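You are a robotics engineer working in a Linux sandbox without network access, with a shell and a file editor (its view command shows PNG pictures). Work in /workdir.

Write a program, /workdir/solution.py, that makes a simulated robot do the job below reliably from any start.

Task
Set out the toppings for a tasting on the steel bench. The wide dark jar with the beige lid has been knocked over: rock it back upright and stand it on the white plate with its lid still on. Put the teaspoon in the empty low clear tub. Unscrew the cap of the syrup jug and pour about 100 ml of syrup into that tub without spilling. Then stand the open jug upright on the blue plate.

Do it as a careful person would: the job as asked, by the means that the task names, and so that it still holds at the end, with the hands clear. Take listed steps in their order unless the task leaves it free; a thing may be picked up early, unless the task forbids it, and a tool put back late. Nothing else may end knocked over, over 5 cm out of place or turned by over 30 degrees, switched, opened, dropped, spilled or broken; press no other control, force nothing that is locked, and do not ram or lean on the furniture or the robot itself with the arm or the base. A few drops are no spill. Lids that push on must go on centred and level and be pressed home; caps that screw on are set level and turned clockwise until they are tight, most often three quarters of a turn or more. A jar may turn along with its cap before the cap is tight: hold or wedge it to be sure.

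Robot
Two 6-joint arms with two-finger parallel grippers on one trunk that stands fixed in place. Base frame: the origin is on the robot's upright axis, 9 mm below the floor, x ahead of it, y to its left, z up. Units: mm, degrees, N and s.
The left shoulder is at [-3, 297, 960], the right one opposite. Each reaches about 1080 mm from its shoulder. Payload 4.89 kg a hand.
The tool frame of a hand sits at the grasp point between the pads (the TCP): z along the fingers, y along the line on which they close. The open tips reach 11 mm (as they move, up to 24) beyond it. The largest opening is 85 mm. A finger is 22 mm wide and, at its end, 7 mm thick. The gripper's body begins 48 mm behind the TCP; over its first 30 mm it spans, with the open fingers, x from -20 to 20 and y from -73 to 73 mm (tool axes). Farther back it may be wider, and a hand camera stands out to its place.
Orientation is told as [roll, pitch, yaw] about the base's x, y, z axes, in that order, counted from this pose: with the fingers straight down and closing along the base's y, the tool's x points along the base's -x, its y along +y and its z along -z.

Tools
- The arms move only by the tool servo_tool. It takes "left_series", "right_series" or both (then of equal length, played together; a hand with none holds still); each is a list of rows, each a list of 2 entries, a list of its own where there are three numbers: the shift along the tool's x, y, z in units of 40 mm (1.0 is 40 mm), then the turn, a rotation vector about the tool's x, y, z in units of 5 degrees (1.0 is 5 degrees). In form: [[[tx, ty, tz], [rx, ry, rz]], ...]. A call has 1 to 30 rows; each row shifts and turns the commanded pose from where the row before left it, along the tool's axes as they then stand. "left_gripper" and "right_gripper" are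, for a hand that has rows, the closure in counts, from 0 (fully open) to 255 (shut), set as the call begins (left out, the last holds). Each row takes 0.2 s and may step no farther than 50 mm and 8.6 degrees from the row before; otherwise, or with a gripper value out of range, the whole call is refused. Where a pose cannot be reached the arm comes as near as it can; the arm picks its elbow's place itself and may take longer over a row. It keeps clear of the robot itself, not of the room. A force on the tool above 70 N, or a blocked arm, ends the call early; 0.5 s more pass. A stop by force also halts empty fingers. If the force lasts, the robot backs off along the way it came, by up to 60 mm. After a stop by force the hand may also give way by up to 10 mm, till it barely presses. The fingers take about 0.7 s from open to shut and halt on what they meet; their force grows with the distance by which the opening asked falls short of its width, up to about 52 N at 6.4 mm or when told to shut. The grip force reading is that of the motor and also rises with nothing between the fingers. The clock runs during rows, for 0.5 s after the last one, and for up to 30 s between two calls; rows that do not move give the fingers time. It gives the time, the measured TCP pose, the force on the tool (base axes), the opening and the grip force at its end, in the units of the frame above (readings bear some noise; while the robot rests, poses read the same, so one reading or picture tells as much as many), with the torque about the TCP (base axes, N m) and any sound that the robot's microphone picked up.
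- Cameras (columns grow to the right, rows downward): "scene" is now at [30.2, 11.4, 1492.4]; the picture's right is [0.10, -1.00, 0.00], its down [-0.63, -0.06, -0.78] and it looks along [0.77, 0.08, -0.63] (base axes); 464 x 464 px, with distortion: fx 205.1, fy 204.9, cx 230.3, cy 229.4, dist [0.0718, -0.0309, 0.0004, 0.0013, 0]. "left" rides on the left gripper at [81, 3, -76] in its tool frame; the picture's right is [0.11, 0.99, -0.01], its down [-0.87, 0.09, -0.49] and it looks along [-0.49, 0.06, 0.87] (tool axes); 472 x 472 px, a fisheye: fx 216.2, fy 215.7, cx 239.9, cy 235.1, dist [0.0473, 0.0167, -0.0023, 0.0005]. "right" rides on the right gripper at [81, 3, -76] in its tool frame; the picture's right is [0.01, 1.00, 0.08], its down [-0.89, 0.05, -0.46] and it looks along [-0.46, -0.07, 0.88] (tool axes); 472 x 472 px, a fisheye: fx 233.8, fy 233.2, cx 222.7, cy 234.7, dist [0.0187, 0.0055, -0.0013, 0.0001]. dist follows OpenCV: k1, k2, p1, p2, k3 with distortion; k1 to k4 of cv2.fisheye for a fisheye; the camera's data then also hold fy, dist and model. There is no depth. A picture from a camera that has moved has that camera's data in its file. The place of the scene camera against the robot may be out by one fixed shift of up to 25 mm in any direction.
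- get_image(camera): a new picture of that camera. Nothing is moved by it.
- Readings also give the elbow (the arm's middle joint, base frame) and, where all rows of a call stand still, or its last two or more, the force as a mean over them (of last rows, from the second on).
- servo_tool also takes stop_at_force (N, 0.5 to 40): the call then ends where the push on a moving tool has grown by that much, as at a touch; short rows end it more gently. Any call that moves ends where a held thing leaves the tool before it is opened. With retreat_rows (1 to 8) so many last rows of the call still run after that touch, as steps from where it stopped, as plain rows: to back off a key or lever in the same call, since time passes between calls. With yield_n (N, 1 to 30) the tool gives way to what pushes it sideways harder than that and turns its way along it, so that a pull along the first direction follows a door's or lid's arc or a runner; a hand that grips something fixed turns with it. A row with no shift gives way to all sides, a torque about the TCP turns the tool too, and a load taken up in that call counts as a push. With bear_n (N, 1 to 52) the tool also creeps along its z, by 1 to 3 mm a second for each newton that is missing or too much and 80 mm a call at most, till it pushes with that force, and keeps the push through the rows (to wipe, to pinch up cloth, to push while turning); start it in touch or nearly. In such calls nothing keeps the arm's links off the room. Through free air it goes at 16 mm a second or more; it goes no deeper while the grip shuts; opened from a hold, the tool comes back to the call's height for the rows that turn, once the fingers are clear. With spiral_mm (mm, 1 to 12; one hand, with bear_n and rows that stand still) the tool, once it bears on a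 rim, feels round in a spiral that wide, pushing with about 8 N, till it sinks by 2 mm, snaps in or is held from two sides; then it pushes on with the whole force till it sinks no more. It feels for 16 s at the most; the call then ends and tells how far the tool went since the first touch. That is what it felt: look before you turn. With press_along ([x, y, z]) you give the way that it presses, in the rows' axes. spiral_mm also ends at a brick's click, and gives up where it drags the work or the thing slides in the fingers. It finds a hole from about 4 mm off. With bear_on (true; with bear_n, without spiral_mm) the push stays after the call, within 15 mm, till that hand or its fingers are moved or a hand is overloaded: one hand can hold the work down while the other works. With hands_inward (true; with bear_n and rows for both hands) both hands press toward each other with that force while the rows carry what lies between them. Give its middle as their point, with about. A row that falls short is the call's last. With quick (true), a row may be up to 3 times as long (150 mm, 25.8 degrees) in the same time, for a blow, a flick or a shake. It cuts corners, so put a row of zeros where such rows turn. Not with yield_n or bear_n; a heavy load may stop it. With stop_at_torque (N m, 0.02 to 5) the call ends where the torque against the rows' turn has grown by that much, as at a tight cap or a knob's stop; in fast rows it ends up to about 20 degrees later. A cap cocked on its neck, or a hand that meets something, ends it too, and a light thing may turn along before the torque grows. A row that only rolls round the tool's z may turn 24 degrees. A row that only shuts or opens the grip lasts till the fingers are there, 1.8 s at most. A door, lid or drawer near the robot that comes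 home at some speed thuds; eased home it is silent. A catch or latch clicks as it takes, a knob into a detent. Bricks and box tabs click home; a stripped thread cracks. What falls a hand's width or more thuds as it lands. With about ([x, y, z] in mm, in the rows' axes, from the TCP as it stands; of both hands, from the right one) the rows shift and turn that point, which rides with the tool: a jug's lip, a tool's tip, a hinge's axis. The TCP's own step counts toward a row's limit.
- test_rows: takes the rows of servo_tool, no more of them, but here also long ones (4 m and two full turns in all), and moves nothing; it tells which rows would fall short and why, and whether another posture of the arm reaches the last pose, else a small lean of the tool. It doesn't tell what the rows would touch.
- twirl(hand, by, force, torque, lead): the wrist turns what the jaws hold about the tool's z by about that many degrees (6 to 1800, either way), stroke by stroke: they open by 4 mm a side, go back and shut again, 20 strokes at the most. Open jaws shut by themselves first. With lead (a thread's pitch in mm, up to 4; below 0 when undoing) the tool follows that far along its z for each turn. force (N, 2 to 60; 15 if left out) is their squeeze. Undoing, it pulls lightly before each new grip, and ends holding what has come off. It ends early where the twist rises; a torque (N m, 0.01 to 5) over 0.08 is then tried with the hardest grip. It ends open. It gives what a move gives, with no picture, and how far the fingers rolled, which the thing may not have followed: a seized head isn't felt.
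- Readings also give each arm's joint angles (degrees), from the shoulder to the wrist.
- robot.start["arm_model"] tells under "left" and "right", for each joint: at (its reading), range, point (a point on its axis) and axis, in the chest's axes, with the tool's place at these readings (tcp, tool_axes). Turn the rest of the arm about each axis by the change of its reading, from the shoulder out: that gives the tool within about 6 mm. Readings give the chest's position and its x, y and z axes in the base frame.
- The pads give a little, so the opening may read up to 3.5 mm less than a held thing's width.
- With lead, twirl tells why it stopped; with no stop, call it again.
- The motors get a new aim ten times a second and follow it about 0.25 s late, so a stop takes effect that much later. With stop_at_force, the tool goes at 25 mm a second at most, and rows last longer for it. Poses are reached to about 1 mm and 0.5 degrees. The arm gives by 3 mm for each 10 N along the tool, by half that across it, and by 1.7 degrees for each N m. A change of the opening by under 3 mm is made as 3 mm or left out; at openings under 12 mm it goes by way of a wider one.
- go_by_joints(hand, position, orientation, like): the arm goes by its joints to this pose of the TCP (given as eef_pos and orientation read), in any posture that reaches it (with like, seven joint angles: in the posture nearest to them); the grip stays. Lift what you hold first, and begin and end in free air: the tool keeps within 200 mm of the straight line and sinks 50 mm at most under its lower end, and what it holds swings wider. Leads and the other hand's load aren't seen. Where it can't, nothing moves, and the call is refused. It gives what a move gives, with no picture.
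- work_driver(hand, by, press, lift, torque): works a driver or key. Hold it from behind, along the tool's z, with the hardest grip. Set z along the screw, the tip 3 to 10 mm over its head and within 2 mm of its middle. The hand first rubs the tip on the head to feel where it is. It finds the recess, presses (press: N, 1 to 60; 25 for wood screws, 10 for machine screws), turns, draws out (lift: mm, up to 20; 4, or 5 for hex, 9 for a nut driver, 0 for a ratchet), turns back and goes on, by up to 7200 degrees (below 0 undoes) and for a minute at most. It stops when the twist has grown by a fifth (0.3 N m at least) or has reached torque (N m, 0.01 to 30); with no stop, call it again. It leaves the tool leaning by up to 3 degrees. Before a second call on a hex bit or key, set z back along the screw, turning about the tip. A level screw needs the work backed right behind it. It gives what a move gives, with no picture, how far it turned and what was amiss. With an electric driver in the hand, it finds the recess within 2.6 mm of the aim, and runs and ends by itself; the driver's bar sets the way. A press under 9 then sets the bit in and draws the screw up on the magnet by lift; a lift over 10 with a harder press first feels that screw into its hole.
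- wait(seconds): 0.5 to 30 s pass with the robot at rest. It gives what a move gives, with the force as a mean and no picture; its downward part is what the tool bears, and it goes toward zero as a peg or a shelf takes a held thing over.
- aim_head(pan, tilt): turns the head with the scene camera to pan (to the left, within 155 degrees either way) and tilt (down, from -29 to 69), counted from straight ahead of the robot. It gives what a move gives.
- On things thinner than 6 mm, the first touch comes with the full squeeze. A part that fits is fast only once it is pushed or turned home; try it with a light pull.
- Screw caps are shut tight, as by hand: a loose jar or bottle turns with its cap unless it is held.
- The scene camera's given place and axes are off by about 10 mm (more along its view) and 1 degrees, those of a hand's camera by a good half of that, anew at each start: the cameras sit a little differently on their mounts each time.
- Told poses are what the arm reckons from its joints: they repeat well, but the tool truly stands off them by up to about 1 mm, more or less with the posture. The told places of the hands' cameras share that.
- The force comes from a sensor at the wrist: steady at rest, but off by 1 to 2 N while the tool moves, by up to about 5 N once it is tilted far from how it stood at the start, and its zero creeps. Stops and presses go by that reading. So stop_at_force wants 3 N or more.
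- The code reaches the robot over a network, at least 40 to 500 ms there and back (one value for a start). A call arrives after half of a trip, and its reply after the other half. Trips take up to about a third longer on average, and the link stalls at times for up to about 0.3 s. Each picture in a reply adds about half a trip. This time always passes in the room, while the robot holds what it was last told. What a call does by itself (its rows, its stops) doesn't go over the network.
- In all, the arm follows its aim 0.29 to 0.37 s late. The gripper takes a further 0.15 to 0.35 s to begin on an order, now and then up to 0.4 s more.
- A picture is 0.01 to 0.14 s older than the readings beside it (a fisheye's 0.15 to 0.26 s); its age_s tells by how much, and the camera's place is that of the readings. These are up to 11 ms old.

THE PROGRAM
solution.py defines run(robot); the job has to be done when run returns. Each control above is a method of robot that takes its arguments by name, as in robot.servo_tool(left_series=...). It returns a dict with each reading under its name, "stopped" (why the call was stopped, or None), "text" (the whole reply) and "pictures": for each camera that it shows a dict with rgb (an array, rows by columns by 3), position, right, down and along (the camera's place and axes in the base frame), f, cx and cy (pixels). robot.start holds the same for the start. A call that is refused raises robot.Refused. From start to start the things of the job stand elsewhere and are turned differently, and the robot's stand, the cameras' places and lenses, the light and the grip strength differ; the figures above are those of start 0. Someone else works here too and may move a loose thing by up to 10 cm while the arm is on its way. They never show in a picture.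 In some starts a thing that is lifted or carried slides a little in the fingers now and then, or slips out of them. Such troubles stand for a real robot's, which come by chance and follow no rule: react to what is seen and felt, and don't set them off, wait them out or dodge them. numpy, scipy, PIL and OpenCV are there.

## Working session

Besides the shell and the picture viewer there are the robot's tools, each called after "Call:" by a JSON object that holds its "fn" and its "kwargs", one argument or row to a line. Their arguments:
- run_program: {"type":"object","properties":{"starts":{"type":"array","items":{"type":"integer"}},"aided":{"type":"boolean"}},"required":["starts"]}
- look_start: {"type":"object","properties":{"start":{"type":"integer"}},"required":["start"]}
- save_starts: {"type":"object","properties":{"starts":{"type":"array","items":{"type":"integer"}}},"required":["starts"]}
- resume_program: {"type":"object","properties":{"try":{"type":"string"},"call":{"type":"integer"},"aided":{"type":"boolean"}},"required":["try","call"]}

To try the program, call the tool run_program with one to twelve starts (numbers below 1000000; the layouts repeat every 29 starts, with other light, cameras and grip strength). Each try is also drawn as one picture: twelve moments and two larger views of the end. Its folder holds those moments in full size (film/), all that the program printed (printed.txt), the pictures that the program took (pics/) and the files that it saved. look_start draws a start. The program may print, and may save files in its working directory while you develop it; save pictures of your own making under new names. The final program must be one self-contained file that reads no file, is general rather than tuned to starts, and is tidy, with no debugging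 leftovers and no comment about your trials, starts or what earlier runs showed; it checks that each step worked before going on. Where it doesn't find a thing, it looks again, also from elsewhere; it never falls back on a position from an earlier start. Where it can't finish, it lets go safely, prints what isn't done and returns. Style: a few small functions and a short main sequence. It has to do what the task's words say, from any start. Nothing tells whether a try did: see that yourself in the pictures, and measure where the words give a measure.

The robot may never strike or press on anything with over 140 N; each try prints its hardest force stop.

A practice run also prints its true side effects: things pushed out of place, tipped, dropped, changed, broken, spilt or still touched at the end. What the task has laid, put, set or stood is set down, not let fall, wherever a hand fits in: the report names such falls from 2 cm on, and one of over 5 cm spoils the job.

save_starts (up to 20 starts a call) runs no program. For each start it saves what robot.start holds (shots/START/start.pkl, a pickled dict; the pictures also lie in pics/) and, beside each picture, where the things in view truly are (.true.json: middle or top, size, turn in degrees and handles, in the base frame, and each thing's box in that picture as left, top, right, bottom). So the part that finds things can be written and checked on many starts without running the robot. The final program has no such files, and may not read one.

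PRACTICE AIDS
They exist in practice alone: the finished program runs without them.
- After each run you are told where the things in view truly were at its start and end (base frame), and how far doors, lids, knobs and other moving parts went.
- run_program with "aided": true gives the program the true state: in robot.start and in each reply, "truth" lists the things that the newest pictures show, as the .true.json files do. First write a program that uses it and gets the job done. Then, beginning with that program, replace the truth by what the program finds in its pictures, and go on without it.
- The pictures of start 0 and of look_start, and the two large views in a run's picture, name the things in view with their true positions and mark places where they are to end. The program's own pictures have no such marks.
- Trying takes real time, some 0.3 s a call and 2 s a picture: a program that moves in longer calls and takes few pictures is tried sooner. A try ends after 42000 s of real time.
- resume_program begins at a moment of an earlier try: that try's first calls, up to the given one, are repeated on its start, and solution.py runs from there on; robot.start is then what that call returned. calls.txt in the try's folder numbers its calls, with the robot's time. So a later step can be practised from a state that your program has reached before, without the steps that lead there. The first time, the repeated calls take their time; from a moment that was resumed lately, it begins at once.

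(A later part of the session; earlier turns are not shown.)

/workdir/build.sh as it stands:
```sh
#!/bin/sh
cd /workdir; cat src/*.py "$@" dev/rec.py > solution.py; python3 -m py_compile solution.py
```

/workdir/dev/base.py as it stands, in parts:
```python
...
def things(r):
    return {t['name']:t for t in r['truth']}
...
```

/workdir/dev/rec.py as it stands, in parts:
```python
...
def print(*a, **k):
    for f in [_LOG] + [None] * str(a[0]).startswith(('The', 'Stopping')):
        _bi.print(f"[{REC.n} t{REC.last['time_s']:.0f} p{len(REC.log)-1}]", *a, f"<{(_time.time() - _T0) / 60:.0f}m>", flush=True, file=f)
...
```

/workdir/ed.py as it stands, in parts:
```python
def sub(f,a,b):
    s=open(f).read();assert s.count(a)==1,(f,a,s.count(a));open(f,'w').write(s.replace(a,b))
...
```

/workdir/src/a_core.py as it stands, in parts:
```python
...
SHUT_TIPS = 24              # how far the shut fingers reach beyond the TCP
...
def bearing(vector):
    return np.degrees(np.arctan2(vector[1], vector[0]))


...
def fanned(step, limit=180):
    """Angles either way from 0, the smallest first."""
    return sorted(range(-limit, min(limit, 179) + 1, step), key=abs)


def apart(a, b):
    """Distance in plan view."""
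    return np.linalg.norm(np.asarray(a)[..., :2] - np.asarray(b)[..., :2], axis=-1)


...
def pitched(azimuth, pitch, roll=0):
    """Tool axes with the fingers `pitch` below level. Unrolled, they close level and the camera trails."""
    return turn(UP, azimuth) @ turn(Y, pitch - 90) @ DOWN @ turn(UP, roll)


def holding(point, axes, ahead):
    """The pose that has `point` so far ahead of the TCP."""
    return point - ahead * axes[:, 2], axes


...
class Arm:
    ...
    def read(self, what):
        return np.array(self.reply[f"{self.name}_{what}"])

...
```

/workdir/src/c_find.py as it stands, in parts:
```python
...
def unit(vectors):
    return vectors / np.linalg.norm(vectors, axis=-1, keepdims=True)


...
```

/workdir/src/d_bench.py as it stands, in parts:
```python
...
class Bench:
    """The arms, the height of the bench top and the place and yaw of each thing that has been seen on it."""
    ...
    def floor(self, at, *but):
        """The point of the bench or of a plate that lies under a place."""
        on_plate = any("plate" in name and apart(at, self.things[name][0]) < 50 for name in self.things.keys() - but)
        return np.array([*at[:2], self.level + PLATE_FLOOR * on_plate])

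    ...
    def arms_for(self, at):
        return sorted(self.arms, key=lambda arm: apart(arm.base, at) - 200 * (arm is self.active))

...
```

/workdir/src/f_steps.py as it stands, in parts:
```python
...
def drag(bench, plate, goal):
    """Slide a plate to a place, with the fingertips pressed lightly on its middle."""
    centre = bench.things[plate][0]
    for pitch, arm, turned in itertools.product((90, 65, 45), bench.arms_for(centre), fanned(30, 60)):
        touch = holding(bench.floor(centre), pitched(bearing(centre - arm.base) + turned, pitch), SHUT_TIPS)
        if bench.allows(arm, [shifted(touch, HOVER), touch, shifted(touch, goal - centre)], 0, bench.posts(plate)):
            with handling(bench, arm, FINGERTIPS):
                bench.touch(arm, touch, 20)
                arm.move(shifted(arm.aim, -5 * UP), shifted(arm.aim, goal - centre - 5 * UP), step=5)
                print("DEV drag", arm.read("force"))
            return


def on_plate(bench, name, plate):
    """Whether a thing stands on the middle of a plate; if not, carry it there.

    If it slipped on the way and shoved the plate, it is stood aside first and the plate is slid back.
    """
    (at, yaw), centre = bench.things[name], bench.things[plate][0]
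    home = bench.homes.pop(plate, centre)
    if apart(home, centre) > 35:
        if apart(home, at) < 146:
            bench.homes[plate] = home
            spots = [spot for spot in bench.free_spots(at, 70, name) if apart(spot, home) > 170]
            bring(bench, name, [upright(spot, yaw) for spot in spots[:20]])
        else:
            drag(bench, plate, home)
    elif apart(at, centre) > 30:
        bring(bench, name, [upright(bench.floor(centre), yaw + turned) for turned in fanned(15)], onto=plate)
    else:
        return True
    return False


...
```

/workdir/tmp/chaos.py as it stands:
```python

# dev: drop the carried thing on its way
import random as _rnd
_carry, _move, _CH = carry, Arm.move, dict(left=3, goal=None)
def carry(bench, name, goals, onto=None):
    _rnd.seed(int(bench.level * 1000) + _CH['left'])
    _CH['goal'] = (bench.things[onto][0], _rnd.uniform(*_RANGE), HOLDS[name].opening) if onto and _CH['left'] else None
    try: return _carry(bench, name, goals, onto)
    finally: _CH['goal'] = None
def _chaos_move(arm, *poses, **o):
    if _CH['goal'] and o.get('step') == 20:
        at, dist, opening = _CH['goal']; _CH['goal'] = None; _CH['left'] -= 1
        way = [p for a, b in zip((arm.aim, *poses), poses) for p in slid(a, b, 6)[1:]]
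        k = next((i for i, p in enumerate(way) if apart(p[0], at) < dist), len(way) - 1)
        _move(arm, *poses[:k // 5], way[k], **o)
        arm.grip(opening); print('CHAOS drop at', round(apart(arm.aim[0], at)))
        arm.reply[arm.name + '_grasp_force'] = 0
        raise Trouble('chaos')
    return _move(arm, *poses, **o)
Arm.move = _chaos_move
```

```bash
cd /workdir && for s in 1 8; do echo "=== $s"; cat runs/045_start$s/log.txt | cut -c1-170 | sed -n '10,200p'; done; cat drops.py
```

```text
=== 1
[43 t108 p10] ===== stand_jar <3m>
[47 t118 p11] see white plate 1.98 [816.2 451.7 855. ] 0 err [ 1.2 -2.3  0. ]  tilt 0 <4m>
[50 t122 p12] see lying jar 1.68 [810.9 182.3 855. ] 352 err [ 0.4 -2.3  7. ] 4 tilt 90 <4m>
[50 t122 p12] approach lying jar left pitch 50 <4m>
[53 t126 p13] DEV hover lying jar 0.83 [0.1 1.1 0. ] <4m>
[57 t134 p13] grip 81.7 71.6 <4m>
[65 t158 p14] see white plate 1.95 [816.3 451.3 855. ] 0 err [ 1.3 -2.7  0. ]  tilt 0 <5m>
[68 t165 p15] see jar 1.71 [953.2 166.9 855. ] 0 err [-0.8 -0.1  0. ]  tilt 0 <5m>
[68 t165 p15] approach jar left pitch 70 <5m>
[71 t171 p16] DEV hover jar 0.84 [ 2.1 -1.2  0. ] <5m>
[75 t179 p16] grip 80.9 70.7 <6m>
[78 t186 p16] CHAOS drop at 63 <6m>
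[81 t190 p16] Looking again, as chaos. <6m>
[84 t195 p17] see white plate 1.60 [815.7 453.6 855. ] 0 err [ 0.7 -1.4  0. ]  tilt 0 <6m>
[87 t199 p18] WEAK jar 0.99 [839.7 416.1 855. ] 0 err [ 1.7  4.1 -3. ]  tilt 11 <6m>
[90 t203 p19] see jar 1.13 [834. 421. 855.] 0 err [-4.  9. -3.]  tilt 11 <6m>
[90 t203 p19] approach jar left pitch 90 <6m>
[93 t207 p20] DEV hover jar 0.35 [ 0.3 -1.5  0. ] <6m>
[96 t212 p20] STOP stopped in row 6 (left hand): the force on the tool changed by as much as was asked; the commanded pose now li <7m>
[99 t216 p20] Looking again, as the left arm stopped in row 6 (left hand): the force on the tool changed by as much as was asked; the commanded pose now lies on the row's
[102 t221 p21] see white plate 1.13 [814.9 453.6 855. ] 0 err [-0.1 -1.4  0. ]  tilt 0 <7m>
[105 t224 p22] see jar 1.60 [834.8 422.8 861. ] 0 err [-2.2 10.8  3. ]  tilt 11 <7m>
[105 t224 p22] approach jar left pitch 90 <7m>
[108 t230 p23] DEV hover jar 0.51 [ 5.1 -4.2  0. ] <7m>
[112 t241 p23] grip 81.7 74.1 <7m>
[115 t246 p23] CHAOS drop at 41 <8m>
[118 t250 p23] Looking again, as chaos. <8m>
[121 t254 p24] see white plate 1.37 [816.1 450.4 855. ] 0 err [ 1.1 -3.6  0. ]  tilt 0 <8m>
[124 t258 p25] see jar 1.64 [831.8 426.5 861. ] 0 err [-2.2  3.5  2. ]  tilt 5 <8m>
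[124 t258 p25] ===== capped_on_plate <8m>
[127 t264 p26] see blue plate 2.56 [1009.2  -76.3  855. ] 0 err [ 0.2 -1.3  0. ]  tilt 0 <8m>
[130 t268 p27] see jug 1.61 [835.9 -12.3 855. ] 166 err [-0.9 -0.2  0. ] 1 tilt 0 <8m>
[130 t268 p27] approach jug right pitch 45 <8m>
[134 t281 p28] DEV hover jug 0.62 [3.5 1.3 0. ] <9m>
[138 t289 p28] grip 40.3 71.1 <9m>
[141 t296 p28] CHAOS drop at 67 <9m>
[144 t300 p28] Looking again, as chaos. <9m>
[147 t308 p29] WEAK blue plate 0.85 [1001.5  -79.2  855. ] 0 err [-3.5 -5.2 16. ]  tilt 14 <9m>
[151 t321 p30] see blue plate 1.21 [1004.5  -66.3  855. ] 0 err [-0.5  7.7 16. ]  tilt 14 <10m>
[155 t333 p31] see jug 1.71 [935.4 -63.  855. ] 163 err [-5.5 -5.9 -5. ] -2 tilt 5 <10m>
[155 t333 p31] approach jug right pitch 45 <10m>
[158 t342 p32] DEV hover jug 0.41 [11.  13.7  0. ] <10m>
[162 t350 p32] grip 41.0 70.6 <11m>
[165 t354 p32] CHAOS drop at 65 <11m>
[168 t359 p32] Looking again, as chaos. <11m>
[171 t362 p33] see blue plate 1.94 [1012.7  -72.6  855. ] 0 err [2.7 2.4 0. ]  tilt 0 <11m>
[178 t381 p35] see jug 1.61 [991.3 -70.4 861. ] 160 err [-0.4 -1.1  0. ] -1 tilt 0 <12m>
[178 t381 p35] The tasting is set out, with about 0 ml of syrup. <12m>
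[178 t381 p35] Not done: the rest of the portion, as no more came out of the jug. <12m>
=== 8
[42 t95 p10] ===== stand_jar <3m>
[46 t104 p11] see white plate 1.94 [636.8 322.2 850.2] 0 err [4.8 2.2 0.2]  tilt 0 <3m>
[49 t108 p12] see lying jar 1.63 [701.7   5.8 850.2] 2 err [ 2.7 -1.8  7.2] 0 tilt 90 <3m>
[52 t115 p13] see jug 1.46 [641.9 -55.1 850.2] 138 err [1.1 1.8 0.2] 4 tilt 0 <3m>
[52 t115 p13] approach jug right pitch 90 <3m>
[56 t129 p14] DEV hover jug 0.51 [-1.7 -1.6  0. ] <4m>
[60 t136 p14] grip 40.8 29.7 <4m>
[67 t148 p14] Looking again, as the jug was in the way. <5m>
[71 t158 p15] see white plate 1.91 [637.5 317.9 850.2] 0 err [ 5.5 -2.1  0.2]  tilt 0 <5m>
[74 t162 p16] see lying jar 1.59 [702.2   6.3 850.2] 2 err [ 3.2 -1.3  7.2] 0 tilt 90 <5m>
[74 t162 p16] approach lying jar left pitch 50 <5m>
[77 t168 p17] DEV hover lying jar 0.84 [-1.2  1.4  0. ] <5m>
[81 t174 p17] grip 80.4 29.9 <6m>
[90 t196 p18] see white plate 1.90 [637.1 317.9 850.2] 0 err [ 5.1 -2.1  0.2]  tilt 0 <7m>
[93 t202 p19] see jar 1.75 [895.9  14.2 850.2] 0 err [ 1.9 -0.8  0.2]  tilt 0 <7m>
[93 t202 p19] approach jar left pitch 70 <7m>
[96 t207 p20] DEV hover jar 0.77 [2.4 1.2 0. ] <7m>
[100 t214 p20] grip 79.6 29.5 <7m>
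[103 t221 p20] CHAOS drop at 93 <8m>
[106 t225 p20] Looking again, as chaos. <8m>
[112 t232 p22] see white plate 1.95 [611.2 354.2 850.2] 0 err [4.2 5.2 0.2]  tilt 0 <8m>
[118 t238 p24] see jar 1.52 [723.4 220.8 850.2] 0 err [ 14.4 -12.2   6.2]  tilt 16 <8m>
[118 t238 p24] approach jar left pitch 90 <8m>
[121 t242 p25] DEV hover jar 0.64 [-0.6 -1.8  0. ] <8m>
[125 t253 p25] grip 84.4 29.6 <9m>
[129 t260 p25] STOP stopped in row 6 (left hand): the force on the tool changed by as much as was asked; the commanded pose now li <9m>
[135 t269 p26] see white plate 1.95 [611.5 353.6 850.2] 0 err [4.5 4.6 0.2]  tilt 0 <9m>
[141 t276 p28] see jar 1.62 [717.2 200.  850.2] 0 err [2.2 2.  0.2]  tilt 0 <10m>
[141 t276 p28] approach jar left pitch 90 <10m>
[144 t280 p29] DEV hover jar 0.81 [-0.3 -1.5  0. ] <10m>
[148 t287 p29] grip 80.4 29.5 <10m>
[158 t303 p30] see white plate 1.95 [610.9 354.  850.2] 0 err [3.9 5.  0.2]  tilt 0 <11m>
[161 t307 p31] see jar 1.60 [735.2 176.2 850.2] 0 err [3.2 1.2 0.2]  tilt 0 <11m>
[164 t319 p31] STOP stopped in row 23 (left hand): the force on the tool changed by as much as was asked; the commanded pose now l <11m>
[165 t322 p31] DEV drag [-3.3  1.8 11.7] <11m>
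[174 t334 p33] see white plate 1.97 [638.6 319.5 850.2] 0 err [4.6 5.5 0.2]  tilt 0 <12m>
[177 t338 p34] see jar 1.57 [734.4 176.2 850.2] 0 err [2.4 1.2 0.2]  tilt 0 <12m>
[177 t338 p34] approach jar left pitch 90 <12m>
[180 t343 p35] DEV hover jar 0.79 [-0.3 -0.9  0. ] <12m>
[184 t349 p35] grip 80.4 29.0 <12m>
[187 t355 p35] CHAOS drop at 75 <13m>
[190 t359 p35] Looking again, as chaos. <13m>
[193 t362 p36] see white plate 1.37 [636.5 316.9 850.2] 0 err [3.5 1.9 0.2]  tilt 0 <13m>
[199 t368 p38] see jar 1.40 [656.8 289.5 856.2] 0 err [-3.2 10.5  4.2]  tilt 11 <13m>
[199 t368 p38] approach jar left pitch 90 <13m>
[202 t371 p39] DEV hover jar 0.49 [ 6.3 -1.8  0. ] <13m>
[206 t382 p39] grip 82.4 30.0 <14m>
[210 t387 p40] DEV target white plate 0.41 [-1.1  0.9  0. ] <14m>
[218 t400 p41] see white plate 1.20 [638.7 316.  850.2] 0 err [5.7 1.  0.2]  tilt 0 <15m>
[221 t403 p42] see jar 1.56 [637.3 315.8 856.2] 0 err [ 2.3  0.8 -0.8]  tilt 0 <15m>
[221 t403 p42] ===== capped_on_plate <15m>
[224 t408 p43] see blue plate 2.52 [ 907.8 -147.4  850.2] 0 err [3.8 2.6 0.2]  tilt 0 <15m>
[228 t419 p44] see jug 1.70 [ 692.  -174.5  850.2] 135 err [ 1.3 -0.5  0.2] 2 tilt 0 <15m>
[228 t419 p44] approach jug right pitch 65 <15m>
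[231 t424 p45] DEV hover jug 0.86 [-0.2  1.7  0. ] <15m>
[235 t432 p45] grip 40.8 29.2 <16m>
[238 t437 p45] CHAOS drop at 90 <16m>
[241 t441 p45] Looking again, as chaos. <16m>
[245 t452 p46] see blue plate 2.08 [ 920.7 -153.3  850.2] 0 err [ 0.7 -4.3  0.2]  tilt 0 <16m>
[252 t468 p48] see jug 1.61 [ 735.6 -162.1  850.2] 117 err [-38.8  -4.9  11.2] -10 tilt 24 <17m>
[252 t468 p48] approach jug right pitch 65 <17m>
[255 t474 p49] DEV hover jug 0.59 [2.7 3.9 0. ] <17m>
[259 t481 p49] grip 44.4 29.4 <17m>
[262 t487 p49] CHAOS drop at 77 <18m>
[265 t491 p49] Looking again, as chaos. <18m>
[268 t494 p50] see blue plate 1.35 [ 921.7 -148.   850.2] 0 err [0.7 1.  0.2]  tilt 0 <18m>
[274 t502 p52] see jug 1.90 [ 898.2 -154.1  856.2] 139 err [16.2  4.7  4.2] 2 tilt 10 <18m>
[274 t502 p52] The tasting is set out, with about 0 ml of syrup. <18m>
[274 t502 p52] Not done: the rest of the portion, as no more came out of the jug. <18m>
exec(open('lab.py').read())
import re
for r in runs(*sys.argv[1:]):
    L=rec(r)['log'];o=[]
    for l in open(f'runs/{r}/log.txt'):
        if 'CHAOS' in l or ('STOP' in l and 'left the tool' in l) or 'missed' in l or ('Looking' in l and 'force' in l):
            p=int(re.findall(r' p(\d+)\]',l)[0]);T={}
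            for e in L[p+1:p+3]: T.update({t['name']:t for t in e['truth']})
            s,t=T.get('teaspoon'),T.get('portion tub')
            w='drop'+l.split('at ')[1].split()[0] if 'CHAOS' in l else 'slip' if 'STOP' in l else 'miss' if 'missed' in l else 'force'
            if s and t:
                d=turn(UP,-s['yaw'])@(np.array(t['centre'])-s['centre'])
                o.append(f"p{p} {w}: tub@({d[0]:.0f},{d[1]:.0f}) st{s['tilt']}"+(f" TUBTILT{t['tilt']}" if t['tilt']>2 else ''))
    print(r[4:],' | '.join(o))
```

```bash
cd /workdir && grep -h -A12 "left the tool" runs/0[34]*/log.txt | grep -v "^--" | cut -c1-150 | grep -E "left the tool|see|WEAK" | head -90
```

```text
[159 t295 p32] STOP stopped in row 5 (right hand): the held thing left the tool; the commanded pose is now the measured one
[162 t300 p32] Looking again, as the right arm stopped in row 5 (right hand): the held thing left the tool; the commanded pose is now the measured one
[166 t310 p33] see tub [ 720.5 -276.3  857.9] 0 err [ 4.5 -4.3 -1.1]  tilt 0
[172 t318 p35] see spoon [ 989.3 -338.7  857.9] 141 err [ 1.8 -2.6  1.9] 2 tilt 176
[191 t362 p37] see tub [ 720.5 -276.3  857.9] 0 err [ 4.5 -4.3 -1.1]  tilt 0
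[197 t370 p39] see spoon [ 772.1 -364.3  857.9] 141 err [ 2.6 -1.9  1.9] 0 tilt 176
[306 t621 p63] STOP stopped in row 30 (right hand): the held thing left the tool; the commanded pose is now the measured one
[314 t641 p64] see tub with spoon [ 490.4 -480.2  854.5] 325 err [-2.6  1.8 -0.5]  tilt 0
[320 t649 p66] see cap [ 611.  -343.2  854.5] 0 err [-2.   0.8 -0.5]  tilt 0
[323 t652 p67] see open jug [ 718.4 -245.1  854.5] 32 err [-1.1 -0.2 -0.5] 3 tilt 0
[338 t685 p68] see tub with spoon [ 490.1 -480.7  854.5] 325 err [-2.9  1.3 -0.5]  tilt 0
[341 t689 p69] see cap [ 611.  -343.2  854.5] 0 err [-2.   0.8 -0.5]  tilt 0
[344 t693 p70] see open jug [ 724.6 -248.8  854.5] 97 err [-0.7 -0.8 -0.5] 2 tilt 0
[58 t120 p13] STOP stopped in row 24 (left hand): the held thing left the tool; the commanded pose is now the measured one <3m>
[61 t124 p13] Looking again, as the left arm stopped in row 24 (left hand): the held thing left the tool; the commanded pose is now the measured one. 
[64 t128 p14] see white plate [821.6 310.4 846.3] 0 err [ 0.6 -1.6 -0.7]  tilt 0 <3m>
[70 t135 p16] see jar [889.  165.1 846.3] 0 err [-0.  -0.9 -0.7]  tilt 0 <3m>
[89 t164 p19] see white plate [821.9 310.7 846.3] 0 err [ 0.9 -1.3 -0.7]  tilt 0 <4m>
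[92 t167 p20] see jar [820.9 310.2 852.3] 0 err [-0.1 -0.8 -0.7]  tilt 0 <4m>
[96 t177 p21] see tub [ 744.6 -424.8  846.3] 0 err [-2.4  0.2 -0.7]  tilt 0 <4m>
[99 t181 p22] see spoon [ 954.5 -383.9  846.3] 355 err [-1.3  0.2 -0.7] 0 tilt 0 <5m>
[105 t194 p22] STOP stopped in row 5 (right hand): the held thing left the tool; the commanded pose is now the measured one <5m>
[108 t199 p22] Looking again, as the right arm stopped in row 5 (right hand): the held thing left the tool; the commanded pose is now the measured one
[112 t209 p23] see tub [ 730.  -279.8  856.6] 0 err [3.  0.2 0.6]  tilt 0 <5m>
[115 t213 p24] see spoon [ 863.7 -297.   856.6] 145 err [ 2.2  1.  -0.4] 0 tilt 0 <5m>
[136 t258 p27] see tub with spoon [ 730.8 -280.4  856.6] 146 err [ 3.8 -0.4  0.6]  tilt 0 <6m>
[139 t261 p28] see tub with spoon [ 730.  -280.4  856.6] 146 err [ 3.  -0.4  0.6]  tilt 0 <6m>
[142 t265 p29] see jug [739.8 -63.6 856.6] 272 err [2.  0.4 0.6] -1 tilt 0 <6m>
[240 t456 p43] STOP stopped in row 16 (right hand): the held thing left the tool; the commanded pose is now the measured one <13m>
[243 t461 p43] Looking again, as the right arm stopped in row 16 (right hand): the held thing left the tool; the commanded pose is now the measured on
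[246 t467 p44] see tub with spoon [ 729.  -275.4  856.6] 141 err [2.  4.6 0.6]  tilt 0 <13m>
[249 t471 p45] see cap [730.6 -65.4 856.6] 0 err [1.6 2.6 0.6]  tilt 0 <13m>
[252 t476 p46] see open jug [ 811.7 -162.1  856.6] 121 err [-0.3  1.3  0.6] 0 tilt 0 <14m>
[86 t180 p18] STOP stopped in row 13 (left hand): the held thing left the tool; the commanded pose is now the measured one <5m>
[89 t184 p18] Looking again, as the left arm stopped in row 13 (left hand): the held thing left the tool; the commanded pose is now the measured one. 
[92 t188 p19] see white plate [760.1 559.2 857.7] 0 err [-1.9  1.2 -0.3]  tilt 0 <5m>
[98 t195 p21] see lying jar [699.8 151.1 857.7] 356 err [-1.5  0.  16.7] 1 tilt 90 <5m>
[112 t220 p23] see white plate [760.2 559.2 857.7] 0 err [-1.8  1.2 -0.3]  tilt 0 <6m>
[118 t228 p25] see lying jar [612.8  46.  857.7] 1 err [-0.2  0.6  8.7] 3 tilt 90 <6m>
[203 t390 p41] STOP stopped in row 8 (right hand): the held thing left the tool; the commanded pose is now the measured one <12m>
[206 t396 p41] Looking again, as the right arm stopped in row 8 (right hand): the held thing left the tool; the commanded pose is now the measured one
[209 t402 p42] see tub with spoon [ 699.2 -169.9  857.7] 175 err [-1.8  1.1 -0.3]  tilt 0 <12m>
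[215 t409 p44] see jug [740.9  63.7 857.7] 70 err [-0.6  1.4 -0.3] 2 tilt 0 <12m>
[233 t447 p46] see tub with spoon [ 699.2 -170.1  857.7] 176 err [-1.8  0.9 -0.3]  tilt 0 <13m>
[236 t451 p47] see jug [718.3 158.2 857.7] 79 err [-0.7  1.1 -0.3] 3 tilt 0 <13m>
[81 t185 p17] STOP stopped in row 20 (left hand): the held thing left the tool; the commanded pose is now the measured one <5m>
[84 t190 p17] Looking again, as the left arm stopped in row 20 (left hand): the held thing left the tool; the commanded pose is now the measured one. 
[87 t194 p18] see white plate [675.7 445.  841.6] 0 err [-1.3  0.   0.6]  tilt 0 <5m>
[96 t210 p21] see lying jar [618.9 117.  841.6] 337 err [-0.3  1.1  4.6] -3 tilt 90 <6m>
[99 t215 p22] see white plate [675.9 445.2 841.6] 0 err [-1.1  0.2  0.6]  tilt 0 <6m>
[102 t220 p23] see lying jar [619.  117.1 841.6] 342 err [-0.2  1.2  4.6] 2 tilt 90 <6m>
[105 t226 p24] see white plate [675.4 445.1 841.6] 0 err [-1.6  0.1  0.6]  tilt 0 <6m>
[108 t231 p25] see lying jar [618.7 116.9 841.6] 337 err [-0.5  1.   4.6] -3 tilt 90 <6m>
[111 t237 p26] see white plate [675.6 445.2 841.6] 0 err [-1.4  0.2  0.6]  tilt 0 <7m>
[114 t242 p27] see lying jar [618.8 115.4 841.6] 339 err [-0.4 -0.5  4.6] -1 tilt 90 <7m>
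[78 t184 p17] STOP stopped in row 24 (left hand): the held thing left the tool; the commanded pose is now the measured one <5m>
[81 t188 p17] Looking again, as the left arm stopped in row 24 (left hand): the held thing left the tool; the commanded pose is now the measured one. 
[85 t199 p18] see white plate [904.  190.8 848.6] 0 err [ 6.   2.8 -0.4]  tilt 0 <6m>
[91 t208 p20] see jar [831.7  11.1 848.6] 0 err [ 1.7  2.1 -0.4]  tilt 0 <6m>
[110 t243 p23] see white plate [903.8 190.4 848.6] 0 err [ 5.8  2.4 -0.4]  tilt 0 <7m>
[113 t247 p24] see jar [904.9 190.7 854.6] 0 err [ 2.9  1.7 -0.4]  tilt 0 <7m>
[117 t259 p25] see tub [ 762.5 -327.7  848.6] 0 err [ 4.5  3.3 -0.4]  tilt 0 <8m>
[120 t263 p26] see spoon [ 776.5 -519.4  848.6] 357 err [ 3.7  1.9 -0.4] 1 tilt 0 <8m>
[63 t135 p15] STOP stopped in row 2 (left hand): the held thing left the tool; the commanded pose is now the measured one <4m>
[68 t128 p17] STOP stopped in row 4 (left hand): the held thing left the tool; the commanded pose is now the measured one <3m>
[60 t105 p16] STOP stopped in row 3 (right hand): the held thing left the tool; the commanded pose is now the measured one <3m>
[87 t187 p20] STOP stopped in row 1 (left hand): the held thing left the tool; the commanded pose is now the measured one <5m>
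[82 t183 p19] STOP stopped in row 4 (left hand): the held thing left the tool; the commanded pose is now the measured one <5m>
[108 t206 p23] STOP stopped in row 7 (right hand): the held thing left the tool; the commanded pose is now the measured one <5m>
[111 t212 p23] Looking again, as the right arm stopped in row 7 (right hand): the held thing left the tool; the commanded pose is now the measured one
[114 t216 p24] see tub [ 745.  -424.8  846.2] 0 err [-2.   0.2 -0.8]  tilt 0 <5m>
[120 t225 p26] see spoon [ 950.4 -384.1  846.2] 354 err [ 0.6 -0.   0.2] -1 tilt 5 <6m>
[139 t261 p29] see tub [ 745.  -424.3  846.2] 0 err [-3.   0.7 -0.8]  tilt 0 <6m>
[65 t151 p15] STOP stopped in row 13 (right hand): the held thing left the tool; the commanded pose is now the measured one <4m>
[68 t156 p15] Looking again, as the right arm stopped in row 13 (right hand): the held thing left the tool; the commanded pose is now the measured one
[72 t164 p16] see white plate [759.8 559.9 857.6] 0 err [-2.2  1.9 -0.4]  tilt 0 <4m>
[75 t169 p17] see lying jar [745.5 151.  857.6] 356 err [-1.6  2.4  6.6] -1 tilt 90 <4m>
[78 t173 p18] see jug [748.6  49.5 857.6] 63 err [-0.5  1.  -0.4] 2 tilt 0 <4m>
[95 t206 p20] see white plate [759.1 558.9 857.6] 0 err [-2.9  0.9 -0.4]  tilt 0 <5m>
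[98 t210 p21] see lying jar [746.5 149.  857.6] -1 err [-0.6  0.4  6.6] 2 tilt 90 <6m>
[159 t318 p33] STOP stopped in row 7 (right hand): the held thing left the tool; the commanded pose is now the measured one <9m>
[162 t324 p33] Looking again, as the right arm stopped in row 7 (right hand): the held thing left the tool; the commanded pose is now the measured one
[165 t329 p34] see tub [ 700.4 -169.1  857.6] 0 err [-1.6  1.9 -0.4]  tilt 0 <10m>
[171 t337 p36] see spoon [ 842.2 -566.6  857.6] 170 err [-1.4  3.1  0.6] -1 tilt 5 <10m>
[190 t371 p39] see tub [ 699.8 -169.5  857.6] 0 err [-2.2  1.5 -0.4]  tilt 0 <11m>
[119 t226 p26] STOP stopped in row 11 (right hand): the held thing left the tool; the commanded pose is now the measured one <7m>
[122 t231 p26] Looking again, as the right arm stopped in row 11 (right hand): the held thing left the tool; the commanded pose is now the measured on
[125 t235 p27] see tub [ 726.  -218.6  857.8] 0 err [-0.   3.4  0.8]  tilt 0 <7m>
[134 t248 p30] see spoon [ 876.  -406.7  857.8] 209 err [-0.9  0.1  3.8] 0 tilt 13 <7m>
[153 t284 p33] see tub [ 723.9 -217.8  857.8] 0 err [-1.1  3.2  0.8]  tilt 0 <9m>
```

```bash
cd /workdir && cat ed.py; for r in runs/043_start* runs/041_start*; do python3 - "$r" <<'E'
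import sys,re,numpy as np
L=open(sys.argv[1]+'/log.txt').read().split('=====')
o=[]
for s in L:
    if s.startswith(' stand_j'):
        v=re.findall(r'see ([a-z ]+) [\d.]+ \[([^\]]+)\]',s)[-2:]
        a,b=[np.array(x[1].split(),float) for x in v]
        o.append((v[1][0],round(float(np.linalg.norm((a-b)[:2])),1)))
print(sys.argv[1],o)
E
done; cat tmp/chaos_spoon.py
```

```text
def sub(f,a,b):
    s=open(f).read();assert s.count(a)==1,(f,a,s.count(a));open(f,'w').write(s.replace(a,b))
def between(f,a,b,new):
    """replace from marker a up to (not including) marker b (None: the end)"""
    s=open(f).read();assert s.count(a)==1,(f,a,s.count(a));i=s.index(a);j=len(s) if b is None else s.index(b,i+1);open(f,'w').write(s[:i]+new+s[j:])
_RANGE = 75, 150
STEPS = {k: v for k, v in STEPS.items() if v in (Bench.take_stock, put_spoon)}
_locate = Bench.locate
def _more_looks(b, *names):
    if names == ('spoon',) and _CH['left'] < 3 and 'spoon' in b.things:
        for side in (0, 35, -35):
            REC.tag = 'spoon'; b.inspect('spoon', b.things['spoon'][0], side); REC.tag = ''
    return _locate(b, *names)
Bench.locate = _more_looksTraceback (most recent call last):
  File "<stdin>", line 7, in <module>
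ValueError: not enough values to unpack (expected 2, got 0)
Traceback (most recent call last):
  File "<stdin>", line 7, in <module>
ValueError: not enough values to unpack (expected 2, got 0)
Traceback (most recent call last):
  File "<stdin>", line 7, in <module>
ValueError: not enough values to unpack (expected 2, got 0)
Traceback (most recent call last):
  File "<stdin>", line 7, in <module>
ValueError: not enough values to unpack (expected 2, got 0)
Traceback (most recent call last):
  File "<stdin>", line 7, in <module>
ValueError: not enough values to unpack (expected 2, got 0)
Traceback (most recent call last):
  File "<stdin>", line 7, in <module>
ValueError: not enough values to unpack (expected 2, got 0)
Traceback (most recent call last):
  File "<stdin>", line 7, in <module>
ValueError: not enough values to unpack (expected 2, got 0)
Traceback (most recent call last):
  File "<stdin>", line 7, in <module>
ValueError: not enough values to unpack (expected 2, got 0)
Traceback (most recent call last):
  File "<stdin>", line 7, in <module>
ValueError: not enough values to unpack (expected 2, got 0)
Traceback (most recent call last):
  File "<stdin>", line 7, in <module>
ValueError: not enough values to unpack (expected 2, got 0)
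Traceback (most recent call last):
  File "<stdin>", line 7, in <module>
ValueError: not enough values to unpack (expected 2, got 0)
Traceback (most recent call last):
  File "<stdin>", line 7, in <module>
ValueError: not enough values to unpack (expected 2, got 0)
Traceback (most recent call last):
  File "<stdin>", line 7, in <module>
ValueError: not enough values to unpack (expected 2, got 0)
```

```bash
cd /workdir && tail -8 runs/043_start*/log.txt | cut -c1-150 | head -60; for r in runs/043_start* runs/041_start*; do python3 - "$r" <<'E'
import sys,re,numpy as np
L=open(sys.argv[1]+'/log.txt').read().split('=====')
o=[]
for s in L:
    if s.startswith(' stand_j'):
        v=re.findall(r'see ([a-z ]+)[\d. ]* \[([^\]]+)\]',s)[-2:]
        a,b=[np.array(x[1].split(),float) for x in v]
        o.append((v[1][0],round(float(np.linalg.norm((a-b)[:2])),1)))
print(sys.argv[1],o)
E
done
```

```text
runs/043_start105 [('jar', 1.4)]
runs/043_start106 [('jar', 4.1), ('open jug', 2.0)]
runs/043_start108 [('jar', 2.5), ('open jug', 3.9)]
runs/043_start113 [('jar', 1.2), ('open jug', 0.3)]
runs/043_start114 [('jar', 1.5), ('open jug', 1.3)]
runs/043_start116 [('jar', 3.3), ('open jug', 1.3)]
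runs/043_start123 [('jar', 3.8), ('open jug', 1.2)]
runs/043_start125 [('jar', 5.2), ('open jug', 1.1)]
runs/043_start126 [('jar', 2.8), ('open jug', 2.9)]
runs/041_start14 [('jar', 2.5), ('open jug', 4.8)]
runs/041_start2 [('jar', 1.5), ('open jug', 2.1)]
runs/041_start22 [('jar', 1.4), ('open jug', 8.9)]
runs/041_start24 [('jar', 1.0), ('open jug', 1.2)]tail: option used in invalid context -- 8
```

```bash
cd /workdir && python3 - <<'E'
from ed import *
f='src/f_steps.py'
sub(f,'''    """Slide a plate to a place, with the fingertips pressed lightly on its middle."""
    centre = bench.things[plate][0]
    for pitch, arm, turned in itertools.product((90, 65, 45), bench.arms_for(centre), fanned(30, 60)):
        touch = holding(bench.floor(centre), pitched(bearing(centre - arm.base) + turned, pitch), SHUT_TIPS)
''','''    """Slide a plate to a place, with the fingertips pressed lightly on its floor."""
    centre = bench.things[plate][0]
    spot = bench.floor(centre + 25 * unit(goal - centre))
    for pitch, arm, turned in itertools.product((90, 65, 45, 35), bench.arms_for(spot), fanned(30, 60)):
        touch = holding(spot, pitched(bearing(spot - arm.base) + turned, pitch), SHUT_TIPS)
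''')
sub(f,"elif apart(at, centre) > 30:","elif apart(at, centre) > 16:")
E
cat > tmp/chaos_spoon2.py <<'E'
_RANGE = 95, 220
_CH['left'] = 2
STEPS = {k: v for k, v in STEPS.items() if v in (Bench.take_stock, put_spoon)}
E
./build.sh tmp/chaos.py tmp/chaos_spoon2.py
```

```text
(no output)
```

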